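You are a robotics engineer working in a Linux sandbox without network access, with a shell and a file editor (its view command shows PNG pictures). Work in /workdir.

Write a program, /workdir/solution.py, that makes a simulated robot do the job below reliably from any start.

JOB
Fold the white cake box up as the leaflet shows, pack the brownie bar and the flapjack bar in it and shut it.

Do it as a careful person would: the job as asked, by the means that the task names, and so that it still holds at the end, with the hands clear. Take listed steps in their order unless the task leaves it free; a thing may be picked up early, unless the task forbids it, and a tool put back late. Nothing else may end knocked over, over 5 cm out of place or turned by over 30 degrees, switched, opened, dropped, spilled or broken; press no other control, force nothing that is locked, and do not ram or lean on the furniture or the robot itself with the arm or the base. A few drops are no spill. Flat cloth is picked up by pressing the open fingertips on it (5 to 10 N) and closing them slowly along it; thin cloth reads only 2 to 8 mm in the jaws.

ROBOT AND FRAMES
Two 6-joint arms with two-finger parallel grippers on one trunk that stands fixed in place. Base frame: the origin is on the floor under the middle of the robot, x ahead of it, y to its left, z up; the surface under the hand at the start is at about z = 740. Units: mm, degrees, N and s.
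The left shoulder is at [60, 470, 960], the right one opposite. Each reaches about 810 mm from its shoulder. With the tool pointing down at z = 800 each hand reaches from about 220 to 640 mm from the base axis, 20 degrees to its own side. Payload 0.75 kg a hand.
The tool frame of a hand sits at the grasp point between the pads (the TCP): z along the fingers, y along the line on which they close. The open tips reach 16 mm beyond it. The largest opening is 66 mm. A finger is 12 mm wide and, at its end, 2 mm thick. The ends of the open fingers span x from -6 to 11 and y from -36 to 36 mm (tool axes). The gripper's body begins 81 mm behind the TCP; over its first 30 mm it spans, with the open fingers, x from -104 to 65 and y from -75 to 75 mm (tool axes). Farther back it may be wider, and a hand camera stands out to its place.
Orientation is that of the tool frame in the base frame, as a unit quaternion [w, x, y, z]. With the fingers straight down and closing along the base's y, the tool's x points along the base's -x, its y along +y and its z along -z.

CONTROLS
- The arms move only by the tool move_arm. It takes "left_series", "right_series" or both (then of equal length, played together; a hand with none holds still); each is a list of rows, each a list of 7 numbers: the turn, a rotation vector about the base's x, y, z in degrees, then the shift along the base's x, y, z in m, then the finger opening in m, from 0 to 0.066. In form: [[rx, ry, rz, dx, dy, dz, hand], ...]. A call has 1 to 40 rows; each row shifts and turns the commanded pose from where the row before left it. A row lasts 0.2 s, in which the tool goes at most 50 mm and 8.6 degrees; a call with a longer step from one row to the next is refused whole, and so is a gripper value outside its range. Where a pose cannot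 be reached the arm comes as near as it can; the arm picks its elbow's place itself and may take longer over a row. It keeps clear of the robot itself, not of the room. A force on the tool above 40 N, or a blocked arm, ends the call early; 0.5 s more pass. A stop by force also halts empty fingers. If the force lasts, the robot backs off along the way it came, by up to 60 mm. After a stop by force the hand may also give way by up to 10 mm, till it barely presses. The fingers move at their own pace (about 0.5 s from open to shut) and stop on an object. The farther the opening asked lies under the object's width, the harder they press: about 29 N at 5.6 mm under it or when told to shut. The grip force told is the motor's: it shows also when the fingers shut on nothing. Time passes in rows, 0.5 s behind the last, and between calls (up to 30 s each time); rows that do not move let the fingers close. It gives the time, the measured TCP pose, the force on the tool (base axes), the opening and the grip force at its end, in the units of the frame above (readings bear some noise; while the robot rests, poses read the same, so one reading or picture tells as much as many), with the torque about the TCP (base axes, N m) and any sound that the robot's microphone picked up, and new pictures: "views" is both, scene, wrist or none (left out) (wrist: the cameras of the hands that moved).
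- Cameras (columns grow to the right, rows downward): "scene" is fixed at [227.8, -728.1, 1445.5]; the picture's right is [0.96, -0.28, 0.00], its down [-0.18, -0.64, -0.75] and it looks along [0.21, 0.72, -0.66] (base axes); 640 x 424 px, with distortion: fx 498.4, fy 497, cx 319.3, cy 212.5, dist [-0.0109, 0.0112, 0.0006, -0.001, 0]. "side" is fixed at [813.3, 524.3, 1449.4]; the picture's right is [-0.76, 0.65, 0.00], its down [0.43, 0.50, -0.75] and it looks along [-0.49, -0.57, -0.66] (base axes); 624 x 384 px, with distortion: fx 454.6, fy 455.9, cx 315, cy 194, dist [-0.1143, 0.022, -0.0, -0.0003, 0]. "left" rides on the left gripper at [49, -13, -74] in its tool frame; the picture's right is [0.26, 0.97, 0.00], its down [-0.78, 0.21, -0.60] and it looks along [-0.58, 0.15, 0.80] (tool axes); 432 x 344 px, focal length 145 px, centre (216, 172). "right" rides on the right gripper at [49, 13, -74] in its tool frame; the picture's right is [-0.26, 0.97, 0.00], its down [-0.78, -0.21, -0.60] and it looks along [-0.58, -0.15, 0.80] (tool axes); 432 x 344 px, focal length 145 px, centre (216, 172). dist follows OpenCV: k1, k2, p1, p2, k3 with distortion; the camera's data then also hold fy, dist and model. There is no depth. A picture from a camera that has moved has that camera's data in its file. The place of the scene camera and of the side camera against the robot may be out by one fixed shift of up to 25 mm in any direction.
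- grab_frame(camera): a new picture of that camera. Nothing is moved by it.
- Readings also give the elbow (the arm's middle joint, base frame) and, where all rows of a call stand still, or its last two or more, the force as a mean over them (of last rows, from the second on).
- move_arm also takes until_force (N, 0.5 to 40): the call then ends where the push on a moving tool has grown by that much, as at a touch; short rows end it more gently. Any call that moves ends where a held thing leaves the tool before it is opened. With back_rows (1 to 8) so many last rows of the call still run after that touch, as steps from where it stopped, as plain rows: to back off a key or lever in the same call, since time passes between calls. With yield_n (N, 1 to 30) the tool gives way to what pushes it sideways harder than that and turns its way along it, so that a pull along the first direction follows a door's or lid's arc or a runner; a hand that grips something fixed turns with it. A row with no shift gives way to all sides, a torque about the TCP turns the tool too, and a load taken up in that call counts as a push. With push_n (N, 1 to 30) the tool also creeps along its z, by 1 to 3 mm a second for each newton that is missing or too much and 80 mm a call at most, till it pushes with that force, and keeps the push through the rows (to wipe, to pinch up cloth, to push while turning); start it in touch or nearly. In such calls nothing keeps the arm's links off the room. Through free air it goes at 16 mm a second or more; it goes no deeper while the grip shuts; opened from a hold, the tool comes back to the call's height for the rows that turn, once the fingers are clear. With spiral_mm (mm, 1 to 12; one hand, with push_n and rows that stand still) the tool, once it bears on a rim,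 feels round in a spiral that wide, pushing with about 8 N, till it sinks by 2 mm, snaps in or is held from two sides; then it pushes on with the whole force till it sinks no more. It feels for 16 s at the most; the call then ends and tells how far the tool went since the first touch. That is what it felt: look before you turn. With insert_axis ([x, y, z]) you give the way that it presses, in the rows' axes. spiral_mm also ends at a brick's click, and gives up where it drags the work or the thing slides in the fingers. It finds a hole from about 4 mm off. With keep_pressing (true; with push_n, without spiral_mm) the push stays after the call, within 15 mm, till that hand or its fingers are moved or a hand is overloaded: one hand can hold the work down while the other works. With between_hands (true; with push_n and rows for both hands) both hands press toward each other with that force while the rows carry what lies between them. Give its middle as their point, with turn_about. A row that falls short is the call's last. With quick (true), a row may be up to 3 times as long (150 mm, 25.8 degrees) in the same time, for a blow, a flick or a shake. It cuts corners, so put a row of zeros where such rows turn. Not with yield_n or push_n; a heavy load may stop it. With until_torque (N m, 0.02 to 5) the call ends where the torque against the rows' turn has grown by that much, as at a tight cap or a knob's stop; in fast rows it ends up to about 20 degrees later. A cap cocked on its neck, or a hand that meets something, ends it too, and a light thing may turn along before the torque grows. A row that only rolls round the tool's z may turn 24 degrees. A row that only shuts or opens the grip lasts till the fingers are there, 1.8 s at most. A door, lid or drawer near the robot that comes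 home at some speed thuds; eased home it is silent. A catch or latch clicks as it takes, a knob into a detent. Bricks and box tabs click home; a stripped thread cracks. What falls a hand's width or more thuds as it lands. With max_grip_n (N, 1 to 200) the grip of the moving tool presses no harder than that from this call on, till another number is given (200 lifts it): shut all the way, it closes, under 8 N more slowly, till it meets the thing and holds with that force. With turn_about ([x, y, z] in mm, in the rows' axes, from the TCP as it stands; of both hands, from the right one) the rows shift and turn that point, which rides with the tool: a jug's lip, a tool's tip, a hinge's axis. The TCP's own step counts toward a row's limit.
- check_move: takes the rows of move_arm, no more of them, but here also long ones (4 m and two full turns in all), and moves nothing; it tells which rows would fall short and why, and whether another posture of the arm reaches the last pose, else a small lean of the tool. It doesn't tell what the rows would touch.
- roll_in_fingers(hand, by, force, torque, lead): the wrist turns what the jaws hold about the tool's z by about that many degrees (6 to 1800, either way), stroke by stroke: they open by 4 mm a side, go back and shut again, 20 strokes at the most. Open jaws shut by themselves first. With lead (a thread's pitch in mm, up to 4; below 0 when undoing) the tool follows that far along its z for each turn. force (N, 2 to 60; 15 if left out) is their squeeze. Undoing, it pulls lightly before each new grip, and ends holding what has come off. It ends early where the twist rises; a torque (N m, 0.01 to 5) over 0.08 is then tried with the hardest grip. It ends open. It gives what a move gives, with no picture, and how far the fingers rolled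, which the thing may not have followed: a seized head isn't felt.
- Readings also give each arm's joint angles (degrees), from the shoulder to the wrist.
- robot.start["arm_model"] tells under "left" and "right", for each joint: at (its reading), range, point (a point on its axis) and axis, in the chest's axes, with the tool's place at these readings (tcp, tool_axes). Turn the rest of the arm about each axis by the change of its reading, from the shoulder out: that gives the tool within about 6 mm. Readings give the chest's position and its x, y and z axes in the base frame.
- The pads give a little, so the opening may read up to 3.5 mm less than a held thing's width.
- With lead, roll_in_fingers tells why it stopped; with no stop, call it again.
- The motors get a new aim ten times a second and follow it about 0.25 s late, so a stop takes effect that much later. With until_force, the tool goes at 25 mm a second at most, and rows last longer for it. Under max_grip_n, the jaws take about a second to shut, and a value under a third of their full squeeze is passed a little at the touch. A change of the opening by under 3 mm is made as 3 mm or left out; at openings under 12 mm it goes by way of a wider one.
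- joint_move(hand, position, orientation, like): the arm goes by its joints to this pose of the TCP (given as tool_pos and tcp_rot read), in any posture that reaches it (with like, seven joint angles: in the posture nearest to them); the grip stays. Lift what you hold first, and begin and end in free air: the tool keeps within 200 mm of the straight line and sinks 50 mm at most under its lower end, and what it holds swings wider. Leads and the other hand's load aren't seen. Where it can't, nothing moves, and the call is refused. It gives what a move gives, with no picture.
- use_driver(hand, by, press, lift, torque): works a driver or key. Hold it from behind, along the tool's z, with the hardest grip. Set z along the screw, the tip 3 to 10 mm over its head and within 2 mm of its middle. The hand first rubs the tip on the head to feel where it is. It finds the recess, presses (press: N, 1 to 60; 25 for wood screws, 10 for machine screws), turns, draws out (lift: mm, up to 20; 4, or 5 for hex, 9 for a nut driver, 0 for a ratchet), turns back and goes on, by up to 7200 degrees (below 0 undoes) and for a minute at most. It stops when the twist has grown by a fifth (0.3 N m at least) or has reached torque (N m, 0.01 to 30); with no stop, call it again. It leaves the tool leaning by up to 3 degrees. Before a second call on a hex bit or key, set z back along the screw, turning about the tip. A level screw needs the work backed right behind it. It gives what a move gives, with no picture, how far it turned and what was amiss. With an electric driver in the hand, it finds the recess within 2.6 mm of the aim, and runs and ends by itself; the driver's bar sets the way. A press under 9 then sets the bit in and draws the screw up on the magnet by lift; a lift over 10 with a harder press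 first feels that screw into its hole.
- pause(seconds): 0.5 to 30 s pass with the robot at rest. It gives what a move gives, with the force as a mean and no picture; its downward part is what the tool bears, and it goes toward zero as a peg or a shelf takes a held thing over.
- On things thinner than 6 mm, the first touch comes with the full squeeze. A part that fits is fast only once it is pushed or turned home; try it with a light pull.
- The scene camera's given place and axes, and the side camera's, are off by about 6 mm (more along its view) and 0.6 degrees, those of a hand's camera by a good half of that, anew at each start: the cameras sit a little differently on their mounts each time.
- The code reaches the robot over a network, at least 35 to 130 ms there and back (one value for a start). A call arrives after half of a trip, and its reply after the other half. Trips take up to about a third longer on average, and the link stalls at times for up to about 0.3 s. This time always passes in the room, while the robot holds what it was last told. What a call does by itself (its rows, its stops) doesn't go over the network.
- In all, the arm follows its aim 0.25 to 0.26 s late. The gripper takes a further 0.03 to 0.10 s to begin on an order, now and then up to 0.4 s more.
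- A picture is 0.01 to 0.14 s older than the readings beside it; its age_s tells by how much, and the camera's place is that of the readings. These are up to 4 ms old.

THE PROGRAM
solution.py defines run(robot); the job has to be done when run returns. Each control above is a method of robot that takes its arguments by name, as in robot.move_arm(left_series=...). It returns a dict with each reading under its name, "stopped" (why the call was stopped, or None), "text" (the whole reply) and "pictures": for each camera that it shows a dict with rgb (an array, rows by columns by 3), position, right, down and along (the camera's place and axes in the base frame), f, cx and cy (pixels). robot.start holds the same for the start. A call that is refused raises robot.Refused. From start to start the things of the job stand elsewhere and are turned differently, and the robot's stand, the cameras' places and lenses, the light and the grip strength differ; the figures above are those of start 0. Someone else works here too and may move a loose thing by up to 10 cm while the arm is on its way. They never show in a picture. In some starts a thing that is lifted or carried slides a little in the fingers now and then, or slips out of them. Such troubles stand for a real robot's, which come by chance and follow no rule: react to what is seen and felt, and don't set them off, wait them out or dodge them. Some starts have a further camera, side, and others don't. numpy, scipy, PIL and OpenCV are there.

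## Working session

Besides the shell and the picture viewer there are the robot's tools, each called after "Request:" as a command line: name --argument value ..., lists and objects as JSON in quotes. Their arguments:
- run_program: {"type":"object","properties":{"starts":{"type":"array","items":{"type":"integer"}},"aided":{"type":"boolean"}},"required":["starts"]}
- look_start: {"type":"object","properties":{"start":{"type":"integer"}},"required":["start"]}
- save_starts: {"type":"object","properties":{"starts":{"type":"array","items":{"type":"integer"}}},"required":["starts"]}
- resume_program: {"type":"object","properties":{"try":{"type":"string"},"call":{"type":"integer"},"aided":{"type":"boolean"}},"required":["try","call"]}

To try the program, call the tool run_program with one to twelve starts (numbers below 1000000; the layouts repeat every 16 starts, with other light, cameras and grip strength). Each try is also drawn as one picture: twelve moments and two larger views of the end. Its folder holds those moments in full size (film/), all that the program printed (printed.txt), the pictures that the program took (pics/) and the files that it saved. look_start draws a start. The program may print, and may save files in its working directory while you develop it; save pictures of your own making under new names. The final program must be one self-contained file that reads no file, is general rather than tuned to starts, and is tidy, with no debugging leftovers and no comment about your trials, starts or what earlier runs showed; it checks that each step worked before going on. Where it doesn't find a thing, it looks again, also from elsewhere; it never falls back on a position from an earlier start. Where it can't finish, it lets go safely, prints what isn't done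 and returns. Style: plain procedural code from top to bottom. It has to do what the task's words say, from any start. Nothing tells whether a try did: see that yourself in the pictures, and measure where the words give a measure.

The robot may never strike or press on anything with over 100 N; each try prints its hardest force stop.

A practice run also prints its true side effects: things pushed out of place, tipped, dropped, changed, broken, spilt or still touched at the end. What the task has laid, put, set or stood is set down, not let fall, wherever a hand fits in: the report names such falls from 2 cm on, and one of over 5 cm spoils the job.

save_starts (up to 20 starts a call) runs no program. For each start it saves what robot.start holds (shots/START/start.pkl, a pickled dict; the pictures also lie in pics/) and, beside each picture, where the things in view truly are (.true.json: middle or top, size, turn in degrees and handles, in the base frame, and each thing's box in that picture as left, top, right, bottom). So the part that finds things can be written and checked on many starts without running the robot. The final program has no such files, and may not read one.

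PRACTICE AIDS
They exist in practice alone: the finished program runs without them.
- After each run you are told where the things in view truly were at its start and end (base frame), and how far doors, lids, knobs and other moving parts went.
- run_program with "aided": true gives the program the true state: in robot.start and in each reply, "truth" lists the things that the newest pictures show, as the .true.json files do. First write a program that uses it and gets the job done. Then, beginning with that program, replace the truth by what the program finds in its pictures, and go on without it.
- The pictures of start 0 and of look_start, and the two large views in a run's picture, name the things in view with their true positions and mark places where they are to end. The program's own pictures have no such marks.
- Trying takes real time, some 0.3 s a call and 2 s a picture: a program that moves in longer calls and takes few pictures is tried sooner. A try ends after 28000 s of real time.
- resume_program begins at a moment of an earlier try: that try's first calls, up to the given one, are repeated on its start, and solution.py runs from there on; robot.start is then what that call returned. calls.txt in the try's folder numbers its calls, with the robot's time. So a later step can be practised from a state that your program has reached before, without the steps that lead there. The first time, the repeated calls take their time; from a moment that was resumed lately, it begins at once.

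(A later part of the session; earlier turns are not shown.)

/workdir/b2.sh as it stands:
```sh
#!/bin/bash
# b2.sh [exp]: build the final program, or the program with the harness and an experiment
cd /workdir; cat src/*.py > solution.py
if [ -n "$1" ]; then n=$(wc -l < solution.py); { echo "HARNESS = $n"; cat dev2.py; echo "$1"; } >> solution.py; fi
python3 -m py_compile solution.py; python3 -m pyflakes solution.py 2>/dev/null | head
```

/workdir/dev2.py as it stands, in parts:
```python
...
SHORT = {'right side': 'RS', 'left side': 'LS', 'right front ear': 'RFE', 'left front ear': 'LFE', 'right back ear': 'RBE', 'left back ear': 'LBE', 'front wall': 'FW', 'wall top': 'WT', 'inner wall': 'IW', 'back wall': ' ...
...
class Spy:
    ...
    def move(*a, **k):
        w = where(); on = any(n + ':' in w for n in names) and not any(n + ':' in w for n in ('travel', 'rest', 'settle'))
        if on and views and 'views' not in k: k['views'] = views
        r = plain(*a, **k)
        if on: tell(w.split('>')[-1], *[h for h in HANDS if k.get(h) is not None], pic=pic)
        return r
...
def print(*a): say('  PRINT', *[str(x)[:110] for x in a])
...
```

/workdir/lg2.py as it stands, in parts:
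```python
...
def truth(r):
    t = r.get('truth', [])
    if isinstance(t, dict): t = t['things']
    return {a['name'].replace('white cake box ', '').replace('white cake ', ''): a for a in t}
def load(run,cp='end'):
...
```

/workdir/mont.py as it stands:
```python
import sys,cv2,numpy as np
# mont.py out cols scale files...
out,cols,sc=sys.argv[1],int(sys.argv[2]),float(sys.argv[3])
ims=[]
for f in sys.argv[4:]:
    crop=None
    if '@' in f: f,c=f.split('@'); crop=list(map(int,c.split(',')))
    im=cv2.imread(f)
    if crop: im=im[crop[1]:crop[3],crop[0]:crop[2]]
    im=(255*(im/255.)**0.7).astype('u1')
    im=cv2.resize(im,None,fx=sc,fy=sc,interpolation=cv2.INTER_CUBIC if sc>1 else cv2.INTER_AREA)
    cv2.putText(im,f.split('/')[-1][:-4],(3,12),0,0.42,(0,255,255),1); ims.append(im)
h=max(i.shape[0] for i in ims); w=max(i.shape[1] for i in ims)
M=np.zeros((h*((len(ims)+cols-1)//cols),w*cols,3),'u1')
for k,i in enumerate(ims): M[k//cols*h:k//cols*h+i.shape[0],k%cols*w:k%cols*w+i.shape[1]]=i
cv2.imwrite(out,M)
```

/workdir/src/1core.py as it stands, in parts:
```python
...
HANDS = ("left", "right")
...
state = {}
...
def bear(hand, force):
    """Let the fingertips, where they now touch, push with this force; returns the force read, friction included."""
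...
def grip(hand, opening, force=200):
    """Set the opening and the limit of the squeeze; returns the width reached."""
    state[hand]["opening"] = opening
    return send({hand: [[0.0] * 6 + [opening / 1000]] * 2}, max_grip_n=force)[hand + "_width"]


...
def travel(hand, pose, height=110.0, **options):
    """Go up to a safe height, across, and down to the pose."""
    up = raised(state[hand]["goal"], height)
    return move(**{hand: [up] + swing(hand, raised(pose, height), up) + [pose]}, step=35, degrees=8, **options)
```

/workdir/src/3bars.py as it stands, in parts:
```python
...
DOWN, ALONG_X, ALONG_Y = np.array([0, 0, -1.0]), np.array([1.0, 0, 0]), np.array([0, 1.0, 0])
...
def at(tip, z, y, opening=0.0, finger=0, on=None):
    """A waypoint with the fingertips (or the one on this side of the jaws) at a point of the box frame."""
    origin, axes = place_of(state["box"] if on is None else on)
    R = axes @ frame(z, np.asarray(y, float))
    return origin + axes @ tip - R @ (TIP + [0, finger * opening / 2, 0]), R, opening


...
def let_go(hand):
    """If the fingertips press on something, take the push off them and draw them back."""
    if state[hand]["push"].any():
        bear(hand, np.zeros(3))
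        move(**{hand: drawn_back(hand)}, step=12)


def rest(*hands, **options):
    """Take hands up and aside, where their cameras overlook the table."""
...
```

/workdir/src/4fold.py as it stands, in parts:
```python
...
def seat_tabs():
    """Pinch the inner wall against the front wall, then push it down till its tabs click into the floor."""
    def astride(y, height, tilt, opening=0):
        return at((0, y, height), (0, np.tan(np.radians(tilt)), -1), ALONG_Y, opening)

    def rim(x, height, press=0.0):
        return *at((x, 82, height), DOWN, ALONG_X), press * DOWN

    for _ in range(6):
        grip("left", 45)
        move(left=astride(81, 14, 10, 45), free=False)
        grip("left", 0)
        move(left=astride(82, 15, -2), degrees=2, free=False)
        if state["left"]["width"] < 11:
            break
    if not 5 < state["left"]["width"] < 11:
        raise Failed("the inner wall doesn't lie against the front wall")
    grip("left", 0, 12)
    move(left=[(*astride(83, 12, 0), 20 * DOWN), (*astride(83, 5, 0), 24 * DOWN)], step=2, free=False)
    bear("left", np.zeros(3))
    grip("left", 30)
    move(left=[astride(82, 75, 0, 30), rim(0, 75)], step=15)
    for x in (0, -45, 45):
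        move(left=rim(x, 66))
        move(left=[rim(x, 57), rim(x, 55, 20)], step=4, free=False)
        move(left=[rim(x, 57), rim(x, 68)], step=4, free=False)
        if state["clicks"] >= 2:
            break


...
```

```bash
cd /workdir && for d in runs/076_* runs/077_*; do echo "$(basename $d) $(sed -n '/STEP .* raise_front/,/STEP .* roll_front/p' $d/out.txt | head -12 | grep -E 'STEP.*raise|grip|HEARD' | sed -E 's/.*grip seat_tabs:[0-9]+ ([0-9.]+) .*/w\1/; s/.*HEARD ([0-9]+).*seat_tabs:([0-9]+).*/click@\2/; s/STEP.*//' | tr '\n' ' ') $(grep -B1 'STEP .* raise_front' $d/out.txt | head -1 | sed 's/.*located//')"; done; grep -n 'def seat_tabs' solution.py;  ./b2.sh "def run(robot): trace('roll_front', views='wrist'); G['ATTEMPTS']=1; go(robot, ('077_start43', 16), last=17)"
```

```text
076_start17  w10.80 w8.60 click@1181   [389.2 -21.7   2.5] dbox [-3.2  0.7 -0.5] bare 0.000 FW 48/46 | LFE=89 FW=46 WT=6 IW=11
076_start23  w10.90 w8.80 click@1181   [390.7 -26.5   2.8] dbox [-2.7  2.5  0.2] bare 0.000 FW 48/46 | FW=46 IW=15
076_start24  w10.90 w8.60 click@1181   [395.4 -16.8   0.8] dbox [-1.4 -3.2 -0.8] bare 0.000 FW 45/45 | FW=45 IW=16
076_start27  w18.60 w8.80 click@1181   [393.5 -23.9  -0.3] dbox [3.5 1.9 0.3] bare 0.000 FW 47/46 | RS=87 RFE=86 FW=46 WT=3 IW=14
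076_start32  w10.60 w8.70 click@1181   [389.1 -22.1   1.2] dbox [ 5.9  1.1 -0.2] bare 0.000 FW 49/46 | FW=46 IW=15
076_start35  w12.00 w8.70 click@1181   [392.8 -18.5   1. ] dbox [ 4.2 -0.5 -0. ] bare 0.000 FW 45/46 | FW=46 WT=9 IW=6
076_start36  w10.90 w8.60 click@1181   [387.  -19.9  -1.5] dbox [ 4.  -3.1 -0.5] bare 0.004 FW 48/46 | FW=46 IW=14
076_start37  
076_start38  w20.60 w8.90 click@1181   [393.7 -26.3  -1.1] dbox [-1.7 -3.7  0.1] bare 0.000 FW 45/46 | FW=46 IW=14
076_start57  w23.30 w8.80 click@1181   [384.7 -19.    1.7] dbox [ 8.3 -3.  -0.7] bare 0.000 FW 47/46 | FW=46 WT=3 IW=15
077_start17  w10.60 w8.60 click@1193   [387.4 -23.5  -2.3] dbox [-2.4  0.5  0.3] bare 0.000 FW 51/46 | RS=89 LS=92 RFE=88 LBE=93 FW=46 IW=16
077_start37  w19.50 w8.80 click@1193   [395.8 -17.4   2.5] dbox [-10.8   0.4  -0.5] bare 0.000 FW 45/47 | FW=47 WT=3 IW=12
077_start38  w10.80 w8.60 click@1193   [388.9 -17.4  -3.7] dbox [-1.9 -3.6 -0.3] bare 0.000 FW 43/46 | FW=46 IW=16
077_start43  w10.50 w8.80 w43.50 w42.20 w40.30 w40.30 w40.50   [390.1 -26.3  -1.7] dbox [2.9 0.3 0.7] bare 0.004 FW 45/45 | FW=45 IW=16
077_start47  w10.50 w8.80 click@1199   [395.2 -21.5   0.7] dbox [-3.2 -2.5 -0.7] bare 0.000 FW 46/46 | FW=46 IW=15
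077_start54  w19.40 w8.80 click@1193   [389.7 -10.2  -2.2] dbox [ -0.7 -12.8  -0.8] bare 0.005 FW 49/46 | FW=46 IW=17
1175:def seat_tabs():
```

Request:
resume_program --try "077_start43" --call 291 --aided true

```text
start 43: the program ran to its end; ended at 662 s after 64 calls; force stops 0; side effects: none; picture: runs/078_start43/film.png
truly, at the start (base frame, mm): white cake box middle [358.0, -59.0, 741.0], turned 158.0 degrees; brownie bar middle [312.0, 265.0, 749.0], turned 131.0 degrees; white cake box inside top [358.0, -61.0, 743.0], turned 158.0 degrees; flapjack bar middle [596.0, 224.0, 749.0], turned 161.0 degrees; white cake box right side middle [258.0, -18.0, 741.0], turned to -0.0 degrees (shut 90.0, open 0.0); white cake box back wall middle [315.0, -164.0, 741.0], turned to -0.0 degrees (shut 90.0, open 0.0); white cake box left side middle [459.0, -101.0, 741.0], turned to -0.0 degrees (shut 90.0, open 0.0); white cake box front wall middle [402.0, 45.0, 741.0], turned to -0.0 degrees (shut 90.0, open 0.0); white cake box wall top middle [413.0, 73.0, 741.0], turned to -0.0 degrees (shut 90.0, open 0.0); white cake box right back ear middle [216.0, -122.0, 741.0], turned to 0.0 degrees (shut 90.0, open 0.0); white cake box right front ear middle [301.0, 86.0, 741.0], turned to -0.0 degrees (shut 90.0, open 0.0); white cake box left back ear middle [416.0, -205.0, 741.0], turned to 0.0 degrees (shut 90.0, open 0.0); white cake box left front ear middle [501.0, 3.0, 741.0], turned to -0.0 degrees (shut 90.0, open 0.0); white cake box inner wall middle [424.0, 100.0, 741.0], turned to -0.0 degrees (shut 90.0, open 0.0); white cake box lid middle [274.0, -264.0, 741.0], turned to -0.0 degrees (shut 90.0, open 0.0); white cake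 box right lid wing middle [183.0, -230.0, 741.0], turned to 0.0 degrees (shut 90.0, open 0.0)
truly, at the end (base frame, mm): white cake box middle [393.0, -27.0, 742.0], turned 179.0 degrees; brownie bar middle [446.0, 314.0, 749.0], turned 90.0 degrees; white cake box inside top [393.0, -28.0, 743.0], turned 179.0 degrees; flapjack bar middle [548.0, 360.0, 749.0], turned 91.0 degrees; white cake box lid flap middle [386.0, -351.0, 742.0], turned to 0.2 degrees (shut 90.0, open 0.0); white cake box lid middle [388.0, -248.0, 741.0], turned to 0.0 degrees (shut 90.0, open 0.0); white cake box right lid wing middle [291.0, -249.0, 742.0], turned to 0.1 degrees (shut 90.0, open 0.0); white cake box left lid wing middle [486.0, -253.0, 742.0], turned to 0.0 degrees (shut 90.0, open 0.0); white cake box back wall middle [391.0, -140.0, 741.0], turned to -0.0 degrees (shut 90.0, open 0.0); white cake box right back ear middle [340.0, -111.0, 767.0], turned to 85.9 degrees (shut 90.0, open 0.0); white cake box wall top middle [396.0, 93.0, 786.0], turned to 43.4 degrees (shut 90.0, open 0.0); white cake box left back ear middle [444.0, -109.0, 768.0], turned to 94.2 degrees (shut 90.0, open 0.0); white cake box inner wall middle [395.0, 69.0, 798.0], turned to 65.3 degrees (shut 90.0, open 0.0); white cake box front wall middle [395.0, 77.0, 762.0], turned to 50.5 degrees (shut 90.0, open 0.0); white cake box right front ear middle [343.0, 58.0, 767.0], turned to 88.3 degrees (shut 90.0, open 0.0); white cake box left front ear middle [447.0, 54.0, 768.0], turned to 92.3 degrees (shut 90.0, open 0.0)
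truly, parts that move: white cake box right side turns from 90 (shut) to 0 (open) degrees: -0 at the start, -0 to 154.1 on the way, 91.3 at the end; white cake box back wall turns from 90 (shut) to 0 (open) degrees: -0 at the start, -0.6 to 0.1 on the way, -0 at the end; white cake box left side turns from 90 (shut) to 0 (open) degrees: -0 at the start, -0 to 157.6 on the way, 89.9 at the end; white cake box front wall turns from 90 (shut) to 0 (open) degrees: -0 at the start, -0.1 to 90.5 on the way, 50.5 at the end; white cake box wall top turns from 90 (shut) to 0 (open) degrees: -0 at the start, -0 to 78.3 on the way, 43.4 at the end; white cake box right back ear turns from 90 (shut) to 0 (open) degrees: 0 at the start, -56.1 to 156.6 on the way, 85.9 at the end; white cake box right front ear turns from 90 (shut) to 0 (open) degrees: -0 at the start, -56.2 to 148.9 on the way, 88.3 at the end; white cake box left back ear turns from 90 (shut) to 0 (open) degrees: 0 at the start, -67.4 to 159.9 on the way, 94.2 at the end
```

```bash
cd /workdir && cut -c1-200 runs/078_start43/out.txt | head -40; ls runs/078_start43/pics | head -70 | tr '\n' ' '
```

```text
  #294 roll_front:1162 L tip=[  1.  184.2  54.5] miss=[ 1.  -0.9 -0.4] F=[-10.   7.   6.] w=0 g=14.0 dbox [2.9 0.3 0.7] RS=92 LS=86 RFE=88 LFE=92 RBE=86 LBE=94 FW=45 IW=16
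  #296 roll_front:1163 L tip=[  2.3 114.   76.4] miss=[2.3 0.7 1.7] F=[-9.  8.  5.] w=55 g=0.1 dbox [2.9 0.3 0.7] FW=78 WT=3 IW=19
  #298 roll_front:1166 L tip=[ 2.1 91.3 75.7] miss=[2.1 2.3 0.7] F=[-12.  11.   5.] w=58 g=0.1 dbox [2.9 0.3 0.7] RFE=90 FW=90 WT=5 IW=22
  #300 roll_front:1166 L tip=[ 2.4 77.7 66.2] miss=[2.4 2.7 0.7] F=[-12.  14.   6.] w=60 g=0.1 dbox [2.9 0.3 0.7] WT=15 IW=37
  #302 roll_front:1166 L tip=[ 2.7 70.6 57.6] miss=[2.7 2.1 3.6] F=[-12.  12.   6.] w=60 g=0.0 dbox [2.9 0.3 0.7] WT=33 IW=39
  #304 roll_front:1166 L tip=[ 2.9 66.2 46.1] miss=[2.9 0.2 5.1] F=[-13.  14.   5.] w=60 g=0.1 dbox [2.9 0.3 0.7] WT=53
  #306 roll_front:1166 L tip=[ 2.6 67.6 33.5] miss=[ 2.6 -0.4  6.5] F=[-13.  15.   4.] w=51 g=0.3 dbox [2.9 0.3 0.7] LFE=94 WT=75
  #308 roll_front:1166 L tip=[ 2.1 71.8 25.2] miss=[ 2.1 -2.2  7.2] F=[-12.  14.   5.] w=51 g=0.8 dbox [2.9 0.3 0.7] LFE=92 IW=55
  #310 roll_front:1166 L tip=[ 1.6 76.9 19.3] miss=[ 1.6 -3.1  7.8] F=[-10.  12.   5.] w=51 g=0.9 dbox [2.9 0.3 0.7] LFE=90 FW=88 WT=78 IW=65
  #314 seat_tabs:1185 L tip=[ 0.8 78.9 20.3] miss=[ 0.8 -2.1  6.3] F=[-15.  21.   5.] w=45 g=0.5 dbox [2.9 0.3 0.7] LS=88 IW=71
  #315 grip seat_tabs:1186 10.70 23.00
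  #317 seat_tabs:1187 L tip=[ 3.3 81.2 20. ] miss=[ 3.3 -0.8  5. ] F=[ 16. -19.  -5.] w=8 g=22.9 dbox [ 3.9 -2.7 -0.3] FW=90 WT=65 IW=115
  #318 grip seat_tabs:1192 8.70 11.20
  #320 seat_tabs:1193 L tip=[-3.3 83.2  3. ] miss=[-3.3  0.2 -2. ] F=[  8. -12.  26.] w=9 g=10.4 dbox [ 2.9 -0.7  0.7] WT=68 IW=112
  #324 seat_tabs:1196 L tip=[ 2.  82.4 77. ] miss=[2.  0.4 2. ] F=[  8. -10.  -6.] w=0 g=18.3 dbox [ 2.9 -0.7  0.7] RFE=88 FW=52 WT=44 IW=65
  #326 seat_tabs:1198 L tip=[ 1.4 82.  67.5] miss=[ 1.4 -0.   1.5] F=[ 2. -3.  5.] w=0 g=18.3 dbox [ 2.9 -0.7  0.7] 
  #328 seat_tabs:1199 L tip=[ 0.1 80.7 56.4] miss=[ 0.1 -1.3  1.4] F=[ 6. -5. 21.] w=0 g=17.6 dbox [ 2.9 -0.7  0.7] LS=90 WT=47 IW=74
  #330 seat_tabs:1200 L tip=[-0.1 82.2 67.9] miss=[-0.1  0.2 -0.1] F=[-1.  1. -8.] w=0 g=18.4 dbox [ 2.9 -0.7  0.7] WT=44 IW=65
  #332 seat_tabs:1198 L tip=[-44.9  83.9  65.3] miss=[ 0.1  1.9 -0.7] F=[ 14. -18.  -4.] w=0 g=18.5 dbox [ 2.9 -0.7  0.7] 
  #334 seat_tabs:1199 L tip=[-44.8  80.4  56.2] miss=[ 0.2 -1.6  1.2] F=[ 15. -18.  26.] w=0 g=18.3 dbox [ 2.9 -0.7  0.7] IW=77
  #336 seat_tabs:1200 L tip=[-43.8  83.1  68.7] miss=[1.2 1.1 0.7] F=[ 2. -2. -9.] w=0 g=17.9 dbox [ 2.9 -0.7  0.7] FW=50 IW=65
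  #338 seat_tabs:1198 L tip=[44.5 83.  68.5] miss=[-0.5  1.   2.5] F=[-20.  21.   0.] w=0 g=18.5 dbox [ 2.9 -0.7  0.7] 
  #340 seat_tabs:1199 L tip=[46.2 80.7 56.2] miss=[ 1.2 -1.3  1.2] F=[ 15. -19.  32.] w=0 g=18.3 dbox [ 2.9 -0.7  0.7] LFE=92 IW=78
  #342 seat_tabs:1200 L tip=[46.8 82.6 68.9] miss=[1.8 0.6 0.9] F=[-3.  2. -8.] w=0 g=18.5 dbox [ 2.9 -0.7  0.7] IW=65
  #348 located [389.6 -27.1  -1.3] dbox [3.4 0.1 0.3] bare 0.000 FW 57/50 WT 28/43 IW 90/65 | 
STEP 17 roll_front FAILED call 349 t=652 cpu=2 peak 40 l roll_front:1170>seat_tabs:1199 | 
END RS=91 LS=90 RFE=88 LFE=92 RBE=86 LBE=94 FW=50 WT=43 IW=65 BW=-0 LID=0 RW=0 LW=0 LF=0 [ 47. 342.   9.] [148. 390.   9.]
337_scene.json 337_scene.png 339_left.json 339_left.png 340_scene.json 340_scene.png 341_left.json 341_left.png 342_scene.json 342_scene.png 343_left.json 343_left.png 344_scene.json 344_scene.png 345_left.json 345_left.png 346_scene.json 346_scene.png 347_left.json 347_left.png 348_scene.json 348_scene.png 349_left.json 349_left.png 350_scene.json 350_scene.png 351_left.json 351_left.png 352_scene.json 352_scene.png 353_left.json 353_left.png 354_scene.json 354_scene.png 355_left.json 355_left.png 356_scene.json 356_scene.png 359_left.json 359_left.png 360_scene.json 360_scene.png 362_left.json 362_left.png 363_scene.json 363_scene.png 365_left.json 365_left.png 366_scene.json 366_scene.png 369_left.json 369_left.png 370_scene.json 370_scene.png 371_left.json 371_left.png 372_scene.json 372_scene.png 373_left.json 373_left.png 374_scene.json 374_scene.png 375_left.json 375_left.png 376_scene.json 376_scene.png 377_left.json 377_left.png 378_scene.json 378_scene.png 
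```

```bash
cd /workdir && grep -h 'STEP 16' runs/077_start{38,47}/out.txt | cut -c1-60; ./b2.sh "def run(robot): trace('roll_front'); G['ATTEMPTS']=1; go(robot, ('077_start47', 16), last=17)"; cd runs/078_start43/pics; python3 /workdir/mont.py /workdir/v/a.png 3 1 355_left.png 359_left.png 362_left.png 365_left.png 369_left.png 373_left.png
```

```text
STEP 16 raise_front ok call 331 t=653 cpu=1 peak 26 r raise_
STEP 16 raise_front ok call 291 t=607 cpu=1 peak 25 r raise_
```

View /workdir/v/a.png

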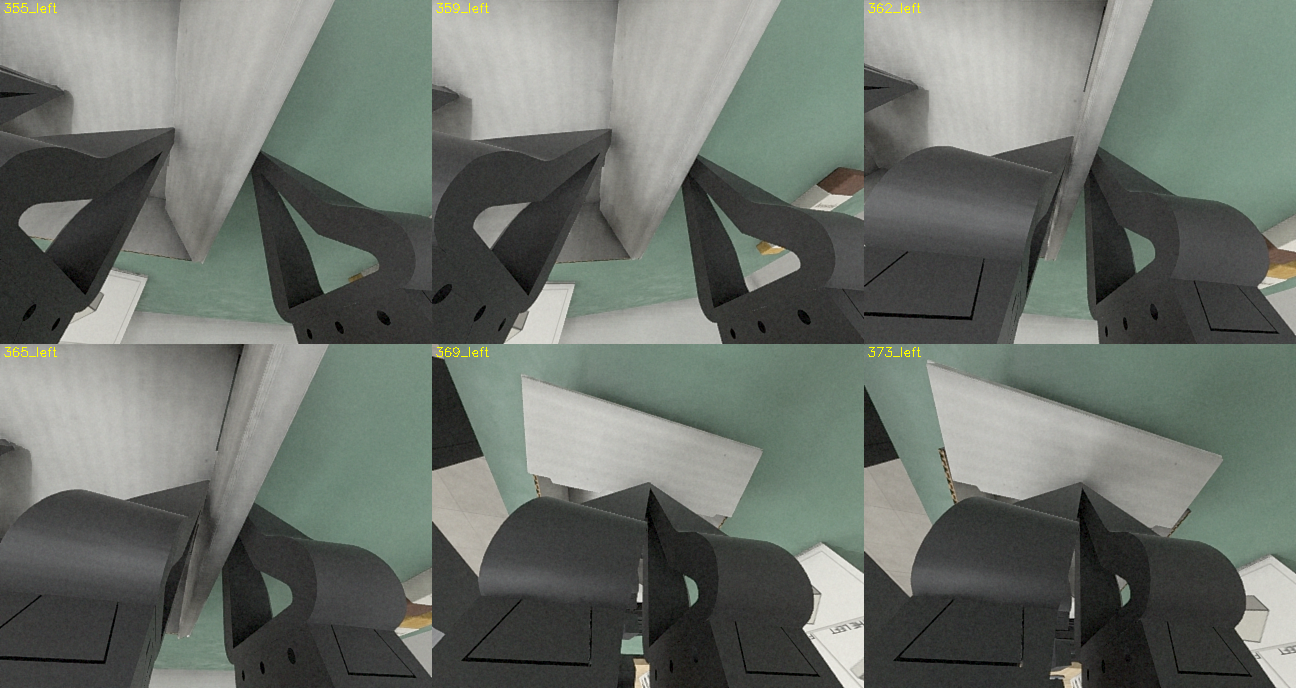

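Request:
resume_program --try "077_start47" --call 291 --aided true

```text
start 47: the program ran to its end; ended at 659 s after 46 calls; force stops 0; side effects: none; picture: runs/079_start47/film.png
truly, at the start (base frame, mm): white cake box middle [448.0, -91.0, 741.0], turned -178.0 degrees; brownie bar middle [321.0, 173.0, 749.0], turned -9.0 degrees; white cake box inside top [448.0, -93.0, 743.0], turned -178.0 degrees; flapjack bar middle [585.0, 151.0, 749.0], turned -30.0 degrees; white cake box right side middle [340.0, -95.0, 741.0], turned to -0.0 degrees (shut 90.0, open 0.0); white cake box right back ear middle [344.0, -208.0, 741.0], turned to 0.0 degrees (shut 90.0, open 0.0); white cake box back wall middle [452.0, -205.0, 741.0], turned to -0.0 degrees (shut 90.0, open 0.0); white cake box right front ear middle [336.0, 17.0, 741.0], turned to -0.0 degrees (shut 90.0, open 0.0); white cake box inner wall middle [442.0, 81.0, 741.0], turned to -0.0 degrees (shut 90.0, open 0.0); white cake box right lid wing middle [359.0, -319.0, 741.0], turned to 0.0 degrees (shut 90.0, open 0.0); white cake box wall top middle [443.0, 52.0, 741.0], turned to -0.0 degrees (shut 90.0, open 0.0); white cake box front wall middle [444.0, 22.0, 741.0], turned to -0.0 degrees (shut 90.0, open 0.0); white cake box lid middle [456.0, -313.0, 741.0], turned to 0.0 degrees (shut 90.0, open 0.0); white cake box left side middle [556.0, -88.0, 741.0], turned to -0.0 degrees (shut 90.0, open 0.0); white cake box left back ear middle [560.0, -200.0, 741.0], turned to 0.0 degrees (shut 90.0, open 0.0); white cake box left front ear middle [552.0, 25.0, 741.0], turned to -0.0 degrees (shut 90.0, open 0.0)
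truly, at the end (base frame, mm): white cake box middle [392.0, -25.0, 742.0], turned -179.0 degrees; brownie bar middle [443.0, 312.0, 749.0], turned 90.0 degrees; white cake box inside top [392.0, -27.0, 743.0], turned -179.0 degrees; flapjack bar middle [535.0, 386.0, 749.0], turned 90.0 degrees; white cake box lid flap middle [396.0, -350.0, 742.0], turned to 0.0 degrees (shut 90.0, open 0.0); white cake box right lid wing middle [297.0, -251.0, 742.0], turned to 0.0 degrees (shut 90.0, open 0.0); white cake box lid middle [395.0, -247.0, 741.0], turned to -0.0 degrees (shut 90.0, open 0.0); white cake box left lid wing middle [493.0, -249.0, 742.0], turned to 0.0 degrees (shut 90.0, open 0.0); white cake box back wall middle [393.0, -139.0, 741.0], turned to -0.0 degrees (shut 90.0, open 0.0); white cake box right back ear middle [341.0, -112.0, 768.0], turned to 85.1 degrees (shut 90.0, open 0.0); white cake box left back ear middle [445.0, -105.0, 768.0], turned to 94.9 degrees (shut 90.0, open 0.0); white cake box wall top middle [391.0, 58.0, 795.0], turned to 90.2 degrees (shut 90.0, open 0.0); white cake box right front ear middle [339.0, 57.0, 768.0], turned to 89.6 degrees (shut 90.0, open 0.0); white cake box front wall middle [391.0, 61.0, 768.0], turned to 89.5 degrees (shut 90.0, open 0.0); white cake box inner wall middle [391.0, 54.0, 768.0], turned to 89.0 degrees (shut 90.0, open 0.0); white cake box left front ear middle [443.0, 59.0, 768.0], turned to 89.6 degrees (shut 90.0, open 0.0)
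truly, parts that move: white cake box right side turns from 90 (shut) to 0 (open) degrees: -0 at the start, -0 to 158 on the way, 90.8 at the end; white cake box right back ear turns from 90 (shut) to 0 (open) degrees: 0 at the start, -68.9 to 157.7 on the way, 85.1 at the end; white cake box back wall turns from 90 (shut) to 0 (open) degrees: -0 at the start, -0.5 to 0.1 on the way, -0 at the end; white cake box right front ear turns from 90 (shut) to 0 (open) degrees: -0 at the start, -69 to 147.5 on the way, 89.6 at the end; white cake box inner wall turns from 90 (shut) to 0 (open) degrees: -0 at the start, -0 to 112.4 on the way, 89 at the end; white cake box right lid wing turns from 90 (shut) to 0 (open) degrees: 0 at the start, 0 to 0 on the way, 0 at the end; white cake box wall top turns from 90 (shut) to 0 (open) degrees: -0 at the start, -0 to 95.3 on the way, 90.2 at the end; white cake box front wall turns from 90 (shut) to 0 (open) degrees: -0 at the start, -0.1 to 90.5 on the way, 89.5 at the end
```

```bash
cd /workdir && cut -c1-170 runs/079_start47/out.txt | sed 's/dbox \[[^]]*\]//' | head -24
```

```text
  #294 roll_front:1162 L tip=[ -2.3 186.   53.5] miss=[-2.3  1.  -1.5] F=[-7.  4.  5.] w=0 g=22.9  RS=91 LS=89 RFE=88 LFE=88 RBE=85 LBE=95 FW=46 IW=1
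  #296 roll_front:1163 L tip=[  0.2 114.8  75.6] miss=[0.2 1.5 0.9] F=[-9.  8.  3.] w=55 g=0.1  FW=79 WT=3 IW=17
  #298 roll_front:1166 L tip=[ 1.3 91.4 75.7] miss=[1.3 2.4 0.7] F=[-9. 10.  4.] w=58 g=0.0  RFE=90 LFE=90 FW=90 WT=6 IW=22
  #300 roll_front:1166 L tip=[ 1.1 77.5 65.7] miss=[1.1 2.5 0.2] F=[-9. 12.  5.] w=60 g=0.1  WT=17 IW=36
  #302 roll_front:1166 L tip=[ 2.5 70.  57. ] miss=[2.5 1.5 3. ] F=[-11.  11.   5.] w=60 g=0.1  WT=36 IW=37
  #304 roll_front:1166 L tip=[ 3.4 66.2 44.7] miss=[3.4 0.2 3.7] F=[-10.  11.   5.] w=60 g=0.0  WT=57
  #306 roll_front:1166 L tip=[ 3.6 66.9 32. ] miss=[ 3.6 -1.1  5. ] F=[-10.  12.   5.] w=51 g=0.1  WT=79
  #308 roll_front:1166 L tip=[ 3.5 72.  24.3] miss=[ 3.5 -2.   6.3] F=[-10.  11.   6.] w=51 g=1.0  WT=92
  #310 roll_front:1166 L tip=[ 2.8 77.2 18.5] miss=[ 2.8 -2.8  7. ] F=[-11.  12.   5.] w=51 g=0.7  IW=49
  #314 seat_tabs:1185 L tip=[ 2.7 78.6 19.8] miss=[ 2.7 -2.4  5.8] F=[-11.  14.   4.] w=45 g=0.5  WT=95 IW=54
  #315 grip seat_tabs:1186 10.50 29.10
  #317 seat_tabs:1187 L tip=[ 5.2 81.3 19.4] miss=[ 5.2 -0.7  4.4] F=[ 14. -19.  -7.] w=8 g=28.4  WT=68 IW=112
  #318 grip seat_tabs:1192 8.80 13.30
  HEARD 319 click, click roll_front:1170>seat_tabs:1193
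  #320 seat_tabs:1193 L tip=[-1.4 83.1  3.1] miss=[-1.4  0.1 -1.9] F=[-4.  1. 23.] w=9 g=10.8  WT=81 IW=100
  #324 seat_tabs:1196 L tip=[ 2.6 83.  78.3] miss=[2.6 1.  3.3] F=[ 10. -11.  -4.] w=0 g=22.9  
  #326 seat_tabs:1198 L tip=[ 1.5 81.2 67.9] miss=[ 1.5 -0.8  1.9] F=[1. 0. 4.] w=0 g=22.2  
  #328 seat_tabs:1199 L tip=[ 1.9 83.3 55.9] miss=[1.9 1.3 0.9] F=[ 6. -9. 24.] w=0 g=23.1  WT=90 IW=89
  #330 seat_tabs:1200 L tip=[ 0.2 83.4 67.6] miss=[ 0.2  1.4 -0.4] F=[ 3. -2. -7.] w=0 g=22.6  
  #336 located [394.9 -22.8   1.2]  bare 0.000 FW 84/90 WT 84/90 IW 89/89 | 
STEP 17 roll_front ok call 337 t=658 cpu=1 peak 27 l roll_front:1170>seat_tabs:1199 | 
END RS=91 LS=90 RFE=90 LFE=90 RBE=85 LBE=95 FW=90 WT=90 IW=89 BW=-0 LID=-0 RW=0 LW=0 LF=0 [ 57. 336.   9.] [150. 408.   9.]
```

```bash
cd /workdir && python3 - <<'E'
def sub(f,a,b):
    s=open(f).read(); assert s.count(a)==1,(f,a,s.count(a)); open(f,'w').write(s.replace(a,b))
sub('src/4fold.py','''    grip("left", 0, 12)
    move(left=[(*astride(83, 12, 0), 20 * DOWN), (*astride(83, 5, 0), 24 * DOWN)], step=2, free=False)
    bear("left", np.zeros(3))
''','''    for squeeze, press, outward in ((12, 22, 0), (15, 25, 5), (18, 27, 8), (22, 29, 10)):
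        force = press * DOWN + outward * ALONG_Y    # the push outward gives the inner finger the greater friction
        grip("left", 0, squeeze)
        move(left=[(*astride(83, 12, 0), 0.9 * force), (*astride(83, 6, 0), force)], step=2, free=False)
        bear("left", np.zeros(3))
        if state["clicks"] >= 2:
            break
        grip("left", 0, 3)
        move(left=astride(83, 20, 0), step=4, free=False)
''')
E
./b2.sh "def run(robot): trace('seat_tabs'); G['ATTEMPTS']=1; go(robot, ('077_start43', 16), last=17)"
```

```text
(no output)
```

Request:
resume_program --try "077_start43" --call 291 --aided true

```text
start 43: the program ran to its end; ended at 687 s after 79 calls; force stops 0; side effects: none; picture: runs/080_start43/film.png
truly, at the start (base frame, mm): white cake box middle [358.0, -59.0, 741.0], turned 158.0 degrees; brownie bar middle [312.0, 265.0, 749.0], turned 131.0 degrees; white cake box inside top [358.0, -61.0, 743.0], turned 158.0 degrees; flapjack bar middle [596.0, 224.0, 749.0], turned 161.0 degrees; white cake box right side middle [258.0, -18.0, 741.0], turned to -0.0 degrees (shut 90.0, open 0.0); white cake box back wall middle [315.0, -164.0, 741.0], turned to -0.0 degrees (shut 90.0, open 0.0); white cake box left side middle [459.0, -101.0, 741.0], turned to -0.0 degrees (shut 90.0, open 0.0); white cake box front wall middle [402.0, 45.0, 741.0], turned to -0.0 degrees (shut 90.0, open 0.0); white cake box wall top middle [413.0, 73.0, 741.0], turned to -0.0 degrees (shut 90.0, open 0.0); white cake box right back ear middle [216.0, -122.0, 741.0], turned to 0.0 degrees (shut 90.0, open 0.0); white cake box right front ear middle [301.0, 86.0, 741.0], turned to -0.0 degrees (shut 90.0, open 0.0);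 white cake box left back ear middle [416.0, -205.0, 741.0], turned to 0.0 degrees (shut 90.0, open 0.0); white cake box left front ear middle [501.0, 3.0, 741.0], turned to -0.0 degrees (shut 90.0, open 0.0); white cake box inner wall middle [424.0, 100.0, 741.0], turned to -0.0 degrees (shut 90.0, open 0.0); white cake box lid middle [274.0, -264.0, 741.0], turned to -0.0 degrees (shut 90.0, open 0.0); white cake box right lid wing middle [183.0, -230.0, 741.0], turned to 0.0 degrees (shut 90.0, open 0.0)
truly, at the end (base frame, mm): white cake box middle [392.0, -25.0, 742.0], turned 179.0 degrees; brownie bar middle [446.0, 314.0, 749.0], turned 90.0 degrees; white cake box inside top [392.0, -26.0, 743.0], turned 179.0 degrees; flapjack bar middle [548.0, 360.0, 749.0], turned 91.0 degrees; white cake box lid flap middle [386.0, -349.0, 742.0], turned to 0.2 degrees (shut 90.0, open 0.0); white cake box lid middle [388.0, -246.0, 741.0], turned to 0.0 degrees (shut 90.0, open 0.0); white cake box right lid wing middle [290.0, -247.0, 742.0], turned to 0.1 degrees (shut 90.0, open 0.0); white cake box left lid wing middle [485.0, -251.0, 742.0], turned to 0.0 degrees (shut 90.0, open 0.0); white cake box back wall middle [390.0, -138.0, 741.0], turned to -0.0 degrees (shut 90.0, open 0.0); white cake box right back ear middle [339.0, -110.0, 767.0], turned to 84.1 degrees (shut 90.0, open 0.0); white cake box wall top middle [395.0, 96.0, 786.0], turned to 43.1 degrees (shut 90.0, open 0.0); white cake box left back ear middle [443.0, -107.0, 768.0], turned to 94.1 degrees (shut 90.0, open 0.0); white cake box inner wall middle [394.0, 71.0, 798.0], turned to 66.6 degrees (shut 90.0, open 0.0); white cake box front wall middle [394.0, 79.0, 762.0], turned to 50.4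 degrees (shut 90.0, open 0.0); white cake box right front ear middle [342.0, 60.0, 767.0], turned to 88.4 degrees (shut 90.0, open 0.0); white cake box left front ear middle [446.0, 56.0, 768.0], turned to 92.3 degrees (shut 90.0, open 0.0)
truly, parts that move: white cake box right side turns from 90 (shut) to 0 (open) degrees: -0 at the start, -0 to 91.5 on the way, 91.4 at the end; white cake box back wall turns from 90 (shut) to 0 (open) degrees: -0 at the start, -0 to 0.4 on the way, -0 at the end; white cake box left side turns from 90 (shut) to 0 (open) degrees: -0 at the start, -0 to 90.4 on the way, 90.4 at the end; white cake box front wall turns from 90 (shut) to 0 (open) degrees: -0 at the start, -0 to 90.5 on the way, 50.4 at the end; white cake box wall top turns from 90 (shut) to 0 (open) degrees: -0 at the start, -0 to 77.1 on the way, 43.1 at the end; white cake box right back ear turns from 90 (shut) to 0 (open) degrees: 0 at the start, 0 to 85.9 on the way, 84.1 at the end; white cake box right front ear turns from 90 (shut) to 0 (open) degrees: -0 at the start, -0 to 90.2 on the way, 88.4 at the end; white cake box left back ear turns from 90 (shut) to 0 (open) degrees: 0 at the start, 0 to 94.1 on the way, 94.1 at the end
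```

```bash
cd /workdir && cut -c1-170 runs/080_start43/out.txt | head -28
```

```text
  #305 seat_tabs:1185 L tip=[ 0.6 78.8 20.8] miss=[ 0.6 -2.2  6.8] F=[-16.  19.   5.] w=45 g=0.5 dbox [2.9 0.3 0.7] RS=91 LS=88 RFE=90 LFE=89 RBE=86 LBE=94 FW=88 WT=77 IW
  #306 grip seat_tabs:1186 10.90 23.10
  #308 seat_tabs:1187 L tip=[ 2.6 81.5 21. ] miss=[ 2.6 -0.5  6. ] F=[ 15. -18.  -3.] w=8 g=22.9 dbox [ 3.9 -1.7 -0.3] FW=90 WT=64 IW=116
  #309 grip seat_tabs:1194 8.70 11.90
  #311 seat_tabs:1195 L tip=[-3.2 82.6  3.1] miss=[-3.2 -0.4 -2.9] F=[ 6. -8. 21.] w=9 g=12.1 dbox [ 2.9 -1.7 -0.3] WT=67 IW=113
  #313 grip seat_tabs:1199 9.20 3.00
  #315 seat_tabs:1200 L tip=[-2.7 83.7 16.6] miss=[-2.7  0.7 -3.4] F=[ 3. -6. -8.] w=9 g=3.9 dbox [2.9 0.3 0.7] 
  #316 grip seat_tabs:1194 8.70 11.90
  #318 seat_tabs:1195 L tip=[-3.8 85.1  2.8] miss=[-3.8  2.1 -3.2] F=[  9. -20.  28.] w=9 g=13.2 dbox [2.9 1.3 0.7] 
  #320 grip seat_tabs:1199 9.20 3.30
  #322 seat_tabs:1200 L tip=[-3.2 84.9 15. ] miss=[-3.2  1.9 -5. ] F=[-4.  1. -7.] w=9 g=4.0 dbox [2.9 1.3 0.7] 
  #323 grip seat_tabs:1194 8.30 22.90
  #325 seat_tabs:1195 L tip=[-2.3 85.5  9.2] miss=[-2.3  2.5  3.2] F=[  4. -12.  28.] w=8 g=23.1 dbox [2.9 1.3 0.7] WT=71 IW=109
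  #327 grip seat_tabs:1199 9.20 3.80
  #329 seat_tabs:1200 L tip=[-2.2 85.4 18.9] miss=[-2.2  2.4 -1.1] F=[-0.  1. -6.] w=9 g=2.0 dbox [2.9 2.3 0.7] 
  #330 grip seat_tabs:1194 8.30 23.00
  #332 seat_tabs:1195 L tip=[-1.6 86.   9.4] miss=[-1.6  3.   3.4] F=[  5. -13.  31.] w=8 g=23.3 dbox [2.9 2.3 0.7] WT=73 IW=107
  #334 grip seat_tabs:1199 9.20 4.00
  #336 seat_tabs:1200 L tip=[-1.9 85.3 16.9] miss=[-1.9  2.3 -3.1] F=[ 3. -4. -5.] w=10 g=3.2 dbox [2.9 2.3 0.7] WT=71 IW=109
  #339 seat_tabs:1202 L tip=[ 1.6 83.2 78.7] miss=[1.6 1.2 3.7] F=[ 14. -14.  -6.] w=0 g=18.2 dbox [2.9 2.3 0.7] FW=52 WT=43 IW=67
  #341 seat_tabs:1204 L tip=[ 1.2 82.3 68.5] miss=[1.2 0.3 2.5] F=[ 3. -4.  6.] w=0 g=18.0 dbox [2.9 2.3 0.7] 
  #343 seat_tabs:1205 L tip=[ 0.1 83.1 56.1] miss=[0.1 1.1 1.1] F=[ 1. -1. 24.] w=0 g=17.9 dbox [2.9 2.3 0.7] LS=90 IW=78
  #345 seat_tabs:1206 L tip=[-1.4 83.9 66.9] miss=[-1.4  1.9 -1.1] F=[-2.  2. -8.] w=0 g=18.2 dbox [2.9 2.3 0.7] LFE=92 IW=67
  #347 seat_tabs:1204 L tip=[-45.6  82.9  65.3] miss=[-0.6  0.9 -0.7] F=[ 13. -18.  -4.] w=0 g=17.9 dbox [2.9 2.3 0.7] 
  #349 seat_tabs:1205 L tip=[-46.1  81.8  56.4] miss=[-1.1 -0.2  1.4] F=[ 10. -15.  30.] w=0 g=18.1 dbox [2.9 2.3 0.7] LFE=93 IW=80
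  #351 seat_tabs:1206 L tip=[-45.9  84.5  65. ] miss=[-0.9  2.5 -3. ] F=[-2.  1. -8.] w=0 g=17.9 dbox [2.9 2.3 0.7] IW=69
  #353 seat_tabs:1204 L tip=[42.6 80.6 65.4] miss=[-2.4 -1.4 -0.6] F=[-21.  21.   1.] w=0 g=18.4 dbox [2.9 2.3 0.7] FW=50
  #355 seat_tabs:1205 L tip=[47.1 82.7 56.3] miss=[2.1 0.7 1.3] F=[ 13. -15.  27.] w=0 g=18.2 dbox [2.9 2.3 0.7] IW=79
```

```bash
cd /workdir && cat > t22.py <<'E'
exec(open('lg2.py').read())
for run,lo,hi in [a.split(':') for a in sys.argv[1:]]:
    for n,r,q,b,f,w in pickle.load(open(f'/workdir/runs/{run}/log.pkl','rb')):
        t=truth(r)
        if int(lo)<=n<=int(hi) and 'scene' in r['pictures']: print(run,n,*[f"{s}={t[k]['now']:.1f}" for k,s in SHORT.items() if k in t and s in 'RS LS RFE LFE FW WT IW'.split()],t['box'].get('tilt'),t['box']['centre'][2])
E
python3 t22.py 078_start43:296:320 080_start43:318:337 079_start47:298:330
```

```text
078_start43 296 RS=91.5 LS=86.4 RFE=89.3 LFE=92.3 FW=78.3 WT=3.1 IW=18.7 0 741.0
078_start43 298 RS=91.5 LS=86.4 RFE=90.0 LFE=92.3 FW=90.5 WT=5.4 IW=22.3 0 741.0
078_start43 300 RS=91.5 LS=86.4 RFE=90.1 LFE=92.3 FW=90.5 WT=14.9 IW=37.3 0 741.0
078_start43 302 RS=91.5 LS=86.4 RFE=90.2 LFE=92.3 FW=90.5 WT=32.8 IW=39.3 0 741.0
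078_start43 304 RS=91.5 LS=86.4 RFE=90.2 LFE=92.3 FW=90.5 WT=53.3 IW=39.3 0 741.0
078_start43 306 RS=91.4 LS=87.6 RFE=90.0 LFE=93.9 FW=90.5 WT=75.2 IW=40.8 0 741.0
078_start43 308 RS=91.4 LS=87.7 RFE=89.6 LFE=92.0 FW=89.5 WT=76.7 IW=54.6 0 741.0
078_start43 310 RS=91.4 LS=87.8 RFE=89.6 LFE=89.8 FW=88.2 WT=77.6 IW=64.8 0 741.0
078_start43 314 RS=91.4 LS=88.0 RFE=89.6 LFE=89.4 FW=88.1 WT=78.3 IW=71.2 0 741.0
078_start43 317 RS=91.4 LS=88.3 RFE=89.8 LFE=89.8 FW=90.2 WT=64.9 IW=114.9 0 741.0
078_start43 320 RS=91.4 LS=88.3 RFE=89.7 LFE=89.7 FW=90.1 WT=68.5 IW=111.5 0 741.0
080_start43 318 RS=91.4 LS=88.2 RFE=89.7 LFE=89.7 FW=90.1 WT=67.8 IW=112.2 0 741.0
080_start43 322 RS=91.4 LS=88.2 RFE=89.7 LFE=89.7 FW=90.1 WT=67.3 IW=112.6 0 742.0
080_start43 325 RS=91.4 LS=88.3 RFE=89.6 LFE=89.6 FW=90.0 WT=70.7 IW=109.4 0 741.0
080_start43 329 RS=91.4 LS=88.4 RFE=89.6 LFE=89.6 FW=90.0 WT=70.2 IW=109.9 0 741.0
080_start43 332 RS=91.4 LS=88.5 RFE=89.6 LFE=89.6 FW=89.9 WT=73.2 IW=107.0 0 741.0
080_start43 336 RS=91.4 LS=88.5 RFE=89.6 LFE=89.6 FW=89.9 WT=70.8 IW=108.7 0 741.0
079_start47 298 RS=90.8 LS=89.3 RFE=90.0 LFE=90.0 FW=90.5 WT=5.8 IW=21.6 0 741.0
079_start47 300 RS=90.8 LS=89.3 RFE=90.1 LFE=90.1 FW=90.5 WT=17.4 IW=35.6 0 741.0
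079_start47 302 RS=90.8 LS=89.3 RFE=90.1 LFE=90.1 FW=90.5 WT=35.5 IW=37.4 0 741.0
079_start47 304 RS=90.8 LS=89.3 RFE=90.1 LFE=90.1 FW=90.5 WT=56.9 IW=37.4 0 741.0
079_start47 306 RS=90.8 LS=89.2 RFE=90.0 LFE=90.0 FW=90.5 WT=79.0 IW=38.2 0 741.0
079_start47 308 RS=90.8 LS=89.3 RFE=89.7 LFE=89.7 FW=90.1 WT=92.2 IW=38.7 0 741.0
079_start47 310 RS=90.8 LS=89.4 RFE=89.6 LFE=89.6 FW=89.9 WT=93.5 IW=48.6 0 741.0
079_start47 314 RS=90.8 LS=89.6 RFE=89.6 LFE=89.5 FW=89.1 WT=95.3 IW=54.0 0 741.0
079_start47 317 RS=90.8 LS=89.7 RFE=89.7 LFE=89.7 FW=90.1 WT=67.6 IW=112.4 0 741.0
079_start47 320 RS=90.8 LS=89.7 RFE=89.6 LFE=89.6 FW=89.7 WT=80.6 IW=99.7 0 741.0
079_start47 324 RS=90.8 LS=89.7 RFE=89.6 LFE=89.6 FW=89.6 WT=80.3 IW=98.8 0 741.0
079_start47 326 RS=90.8 LS=89.7 RFE=89.6 LFE=89.6 FW=89.6 WT=80.3 IW=98.8 0 741.0
079_start47 328 RS=90.8 LS=89.7 RFE=89.6 LFE=89.6 FW=89.4 WT=90.2 IW=89.0 0 741.0
079_start47 330 RS=90.8 LS=89.7 RFE=89.6 LFE=89.6 FW=89.5 WT=90.2 IW=89.0 0 741.0
```

```bash
cd /workdir && cat > t23.py <<'E'
exec(open('lg2.py').read())
import re,os
for d in sorted(glob.glob('runs/07[67]_*'))+sorted(glob.glob('runs/068_*')) if len(sys.argv)<2 else sorted(glob.glob('runs/'+sys.argv[1]+'_*')):
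    marks=[(int(m.group(2)),m.group(1)) for m in re.finditer(r'STEP \d+ (fold_flap LS|fold_ear \S+ \S+|raise_front) ok call (\d+)',open(d+'/out.txt').read())]
    L={n:truth(r) for n,r,*_ in pickle.load(open(d+'/log.pkl','rb'))}
    g=lambda n,k: L[n][k]['now'] if k in L[n] else np.nan
    print(os.path.basename(d).ljust(12),'RS',*[f"{g(n,'right side'):5.1f}" for n,_ in marks],' LS',*[f"{g(n,'left side'):5.1f}" for n,_ in marks],' ears',*[f"{g(marks[-1][0],k):5.1f}" for k in ('right front ear','left front ear','right back ear','left back ear') if marks],flush=True)
E
python3 t23.py
```

```text
076_start17  RS  93.4  93.3  89.2  89.7  90.2  90.6  LS  93.2  89.4  89.4  91.6  91.6  91.9  ears  87.5  88.7  86.8  93.6
076_start23  RS  93.8  93.7  89.3  89.8  90.1  90.5  LS  94.2  89.6  89.5  91.0  91.0  91.8  ears  87.4  89.1  87.4  92.5
076_start24  RS  92.7  92.6  89.9  90.9  90.4  90.6  LS  94.3  89.8  89.8  91.8  91.8  91.9  ears  88.3  89.2  86.5  89.4
076_start27  RS  92.0  91.9  88.7  89.5  90.1  86.7  LS  92.2  89.1  89.1  88.4  88.4  88.7  ears  85.5  90.5  85.9  94.3
076_start32  RS  93.0  92.9  88.5  89.3  90.2  90.3  LS  93.0  89.0  89.0  88.9  88.8  88.7  ears  87.2  90.5  86.4  94.5
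076_start35  RS  92.9  92.7  90.3  91.1  90.3  90.6  LS  92.8  89.0  89.0  89.7  89.7  90.8  ears  88.2  88.0  89.7  90.0
076_start36  RS  92.4  92.3  88.4  89.2  89.9  90.1  LS  94.1  89.1  89.1  92.0  91.9  91.9  ears  88.8  93.3  85.7  92.7
076_start37  RS  93.4  93.4  89.3  90.4  91.3  LS  94.3  89.8  89.8  91.4  91.9  ears  87.1  89.9  84.8  88.7
076_start38  RS  93.3  93.2  89.0  89.9  91.2  91.5  LS  93.9  88.7  88.7  90.4  90.4  90.7  ears  88.3  90.9  86.0  89.0
076_start57  RS  93.8  93.7  89.1  89.7  90.0  90.6  LS  93.0  90.5  90.5  92.0  91.9  91.9  ears  87.5  91.1  87.3  90.5
077_start17  RS  92.9  92.8  89.1  90.2  89.8  88.9  LS  93.5  89.0  89.0  89.8  89.7  91.9  ears  87.7  89.8  85.1  92.7
077_start37  RS  93.1  93.0  88.7  89.8  90.0  90.4  LS  92.7  89.1  89.0  90.4  90.3  90.8  ears  87.4  90.8  84.8  88.2
077_start38  RS  92.3  92.2  88.0  88.7  91.1  91.0  LS  92.3  89.5  89.5  90.7  90.7  90.6  ears  87.9  87.4  86.4  88.8
077_start43  RS  91.3  91.2  87.9  88.7  91.2  91.5  LS  92.8  88.2  88.2  86.4  86.4  86.4  ears  88.3  92.3  85.9  94.1
077_start47  RS  93.7  93.6  89.4  90.6  90.4  90.9  LS  92.8  88.2  88.2  88.2  88.2  89.3  ears  87.7  88.2  85.1  94.6
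077_start54  RS  93.7  93.6  90.9  91.6  91.5  90.6  LS  94.3  89.3  89.3  91.9  91.8  91.9  ears  87.4  89.8  88.5  91.2
068_start14  RS  93.1  93.0  88.8  89.5  89.7  90.4  LS  94.0  90.1  90.1  90.9  90.9  91.5  ears  87.9  89.5  85.7  89.9
068_start16  RS  92.7  92.6  90.8  91.8  89.4  89.9  LS  93.5  88.6  88.6  90.7  90.7  91.0  ears  87.0  90.5  87.6  89.1
068_start18  RS  92.3  92.2  89.3  90.1  90.9  90.4  LS  94.0  89.1  89.1  89.2  89.2  89.9  ears  87.5  89.6  86.7  94.7
068_start22  RS  92.0  91.9  87.0  88.1  89.2  89.3  LS  94.2  89.4  89.4  88.9  88.9  89.5  ears  88.2  88.6  84.1  94.9
068_start26  RS  93.6  93.5  89.5  90.5  90.7  90.8  LS  94.2  90.3  90.3  91.7  91.7  91.7  ears  88.0  88.3  87.3  90.0
068_start29  RS  93.4  93.3  91.9  91.9  90.4  90.7  LS  94.0  89.5  89.5  91.4  91.4  91.8  ears  87.6  89.1  87.4  89.6
068_start41  RS  LS  ears
068_start44  RS  92.1  91.9  87.9  88.8  89.0  89.0  LS  91.6  87.2  87.2  87.8  87.8  88.2  ears  88.4  87.7  84.7  94.1
```

```bash
cd /workdir && python3 - <<'E'
def sub(f,a,b):
    s=open(f).read(); assert s.count(a)==1,(f,a,s.count(a)); open(f,'w').write(s.replace(a,b))
def cut(f,a,b,new=''):
    s=open(f).read(); i=s.index(a); j=s.index(b,i); open(f,'w').write(s[:i]+new+s[j:])
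cut('src/4fold.py','    for squeeze, press, outward in','    grip("left", 30)','''    for side, squeeze in ((0, 12), (1, 15), (-1, 15), (1, 20), (-1, 20)):
        if side:
            grip("left", 0, 3)
            square_side(side)
            move(left=astride(83, 20, 0), step=4, free=False)
        grip("left", 0, squeeze)
        force = (18 + squeeze / 2) * DOWN + (squeeze - 12) * ALONG_Y
        move(left=[(*astride(83, 12, 0), 0.85 * force), (*astride(83, 5, 0), force)], step=2, free=False)
        bear("left", np.zeros(3))
        if state["clicks"] >= 2:
            break
''')
sub('src/4fold.py','def seat_tabs():','''def square_side(side):
    """Grip a side with the right hand and hold it upright: one that leans out lifts its ear, which props the wall's top."""
    def astride(height):
        return at((81.5 * side, -25, height), (0.05 * side, 0.65, -1), ALONG_X, 36)

    grip("right", 36)
    let_go("right")
    travel("right", astride(75), 80)
    move(right=astride(18), step=10)
    grip("right", 0, 15)
    bear("right", 6 * DOWN)


def seat_tabs():''')
sub('src/4fold.py','''    seat_tabs()
    rest(*HANDS)''','''    seat_tabs()
    grip("right", 36)
    rest(*HANDS)''')
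E
./b2.sh "def run(robot): trace('seat_tabs'); G['ATTEMPTS']=1; go(robot, ('077_start43', 16), last=17)"
```

```text
(no output)
```

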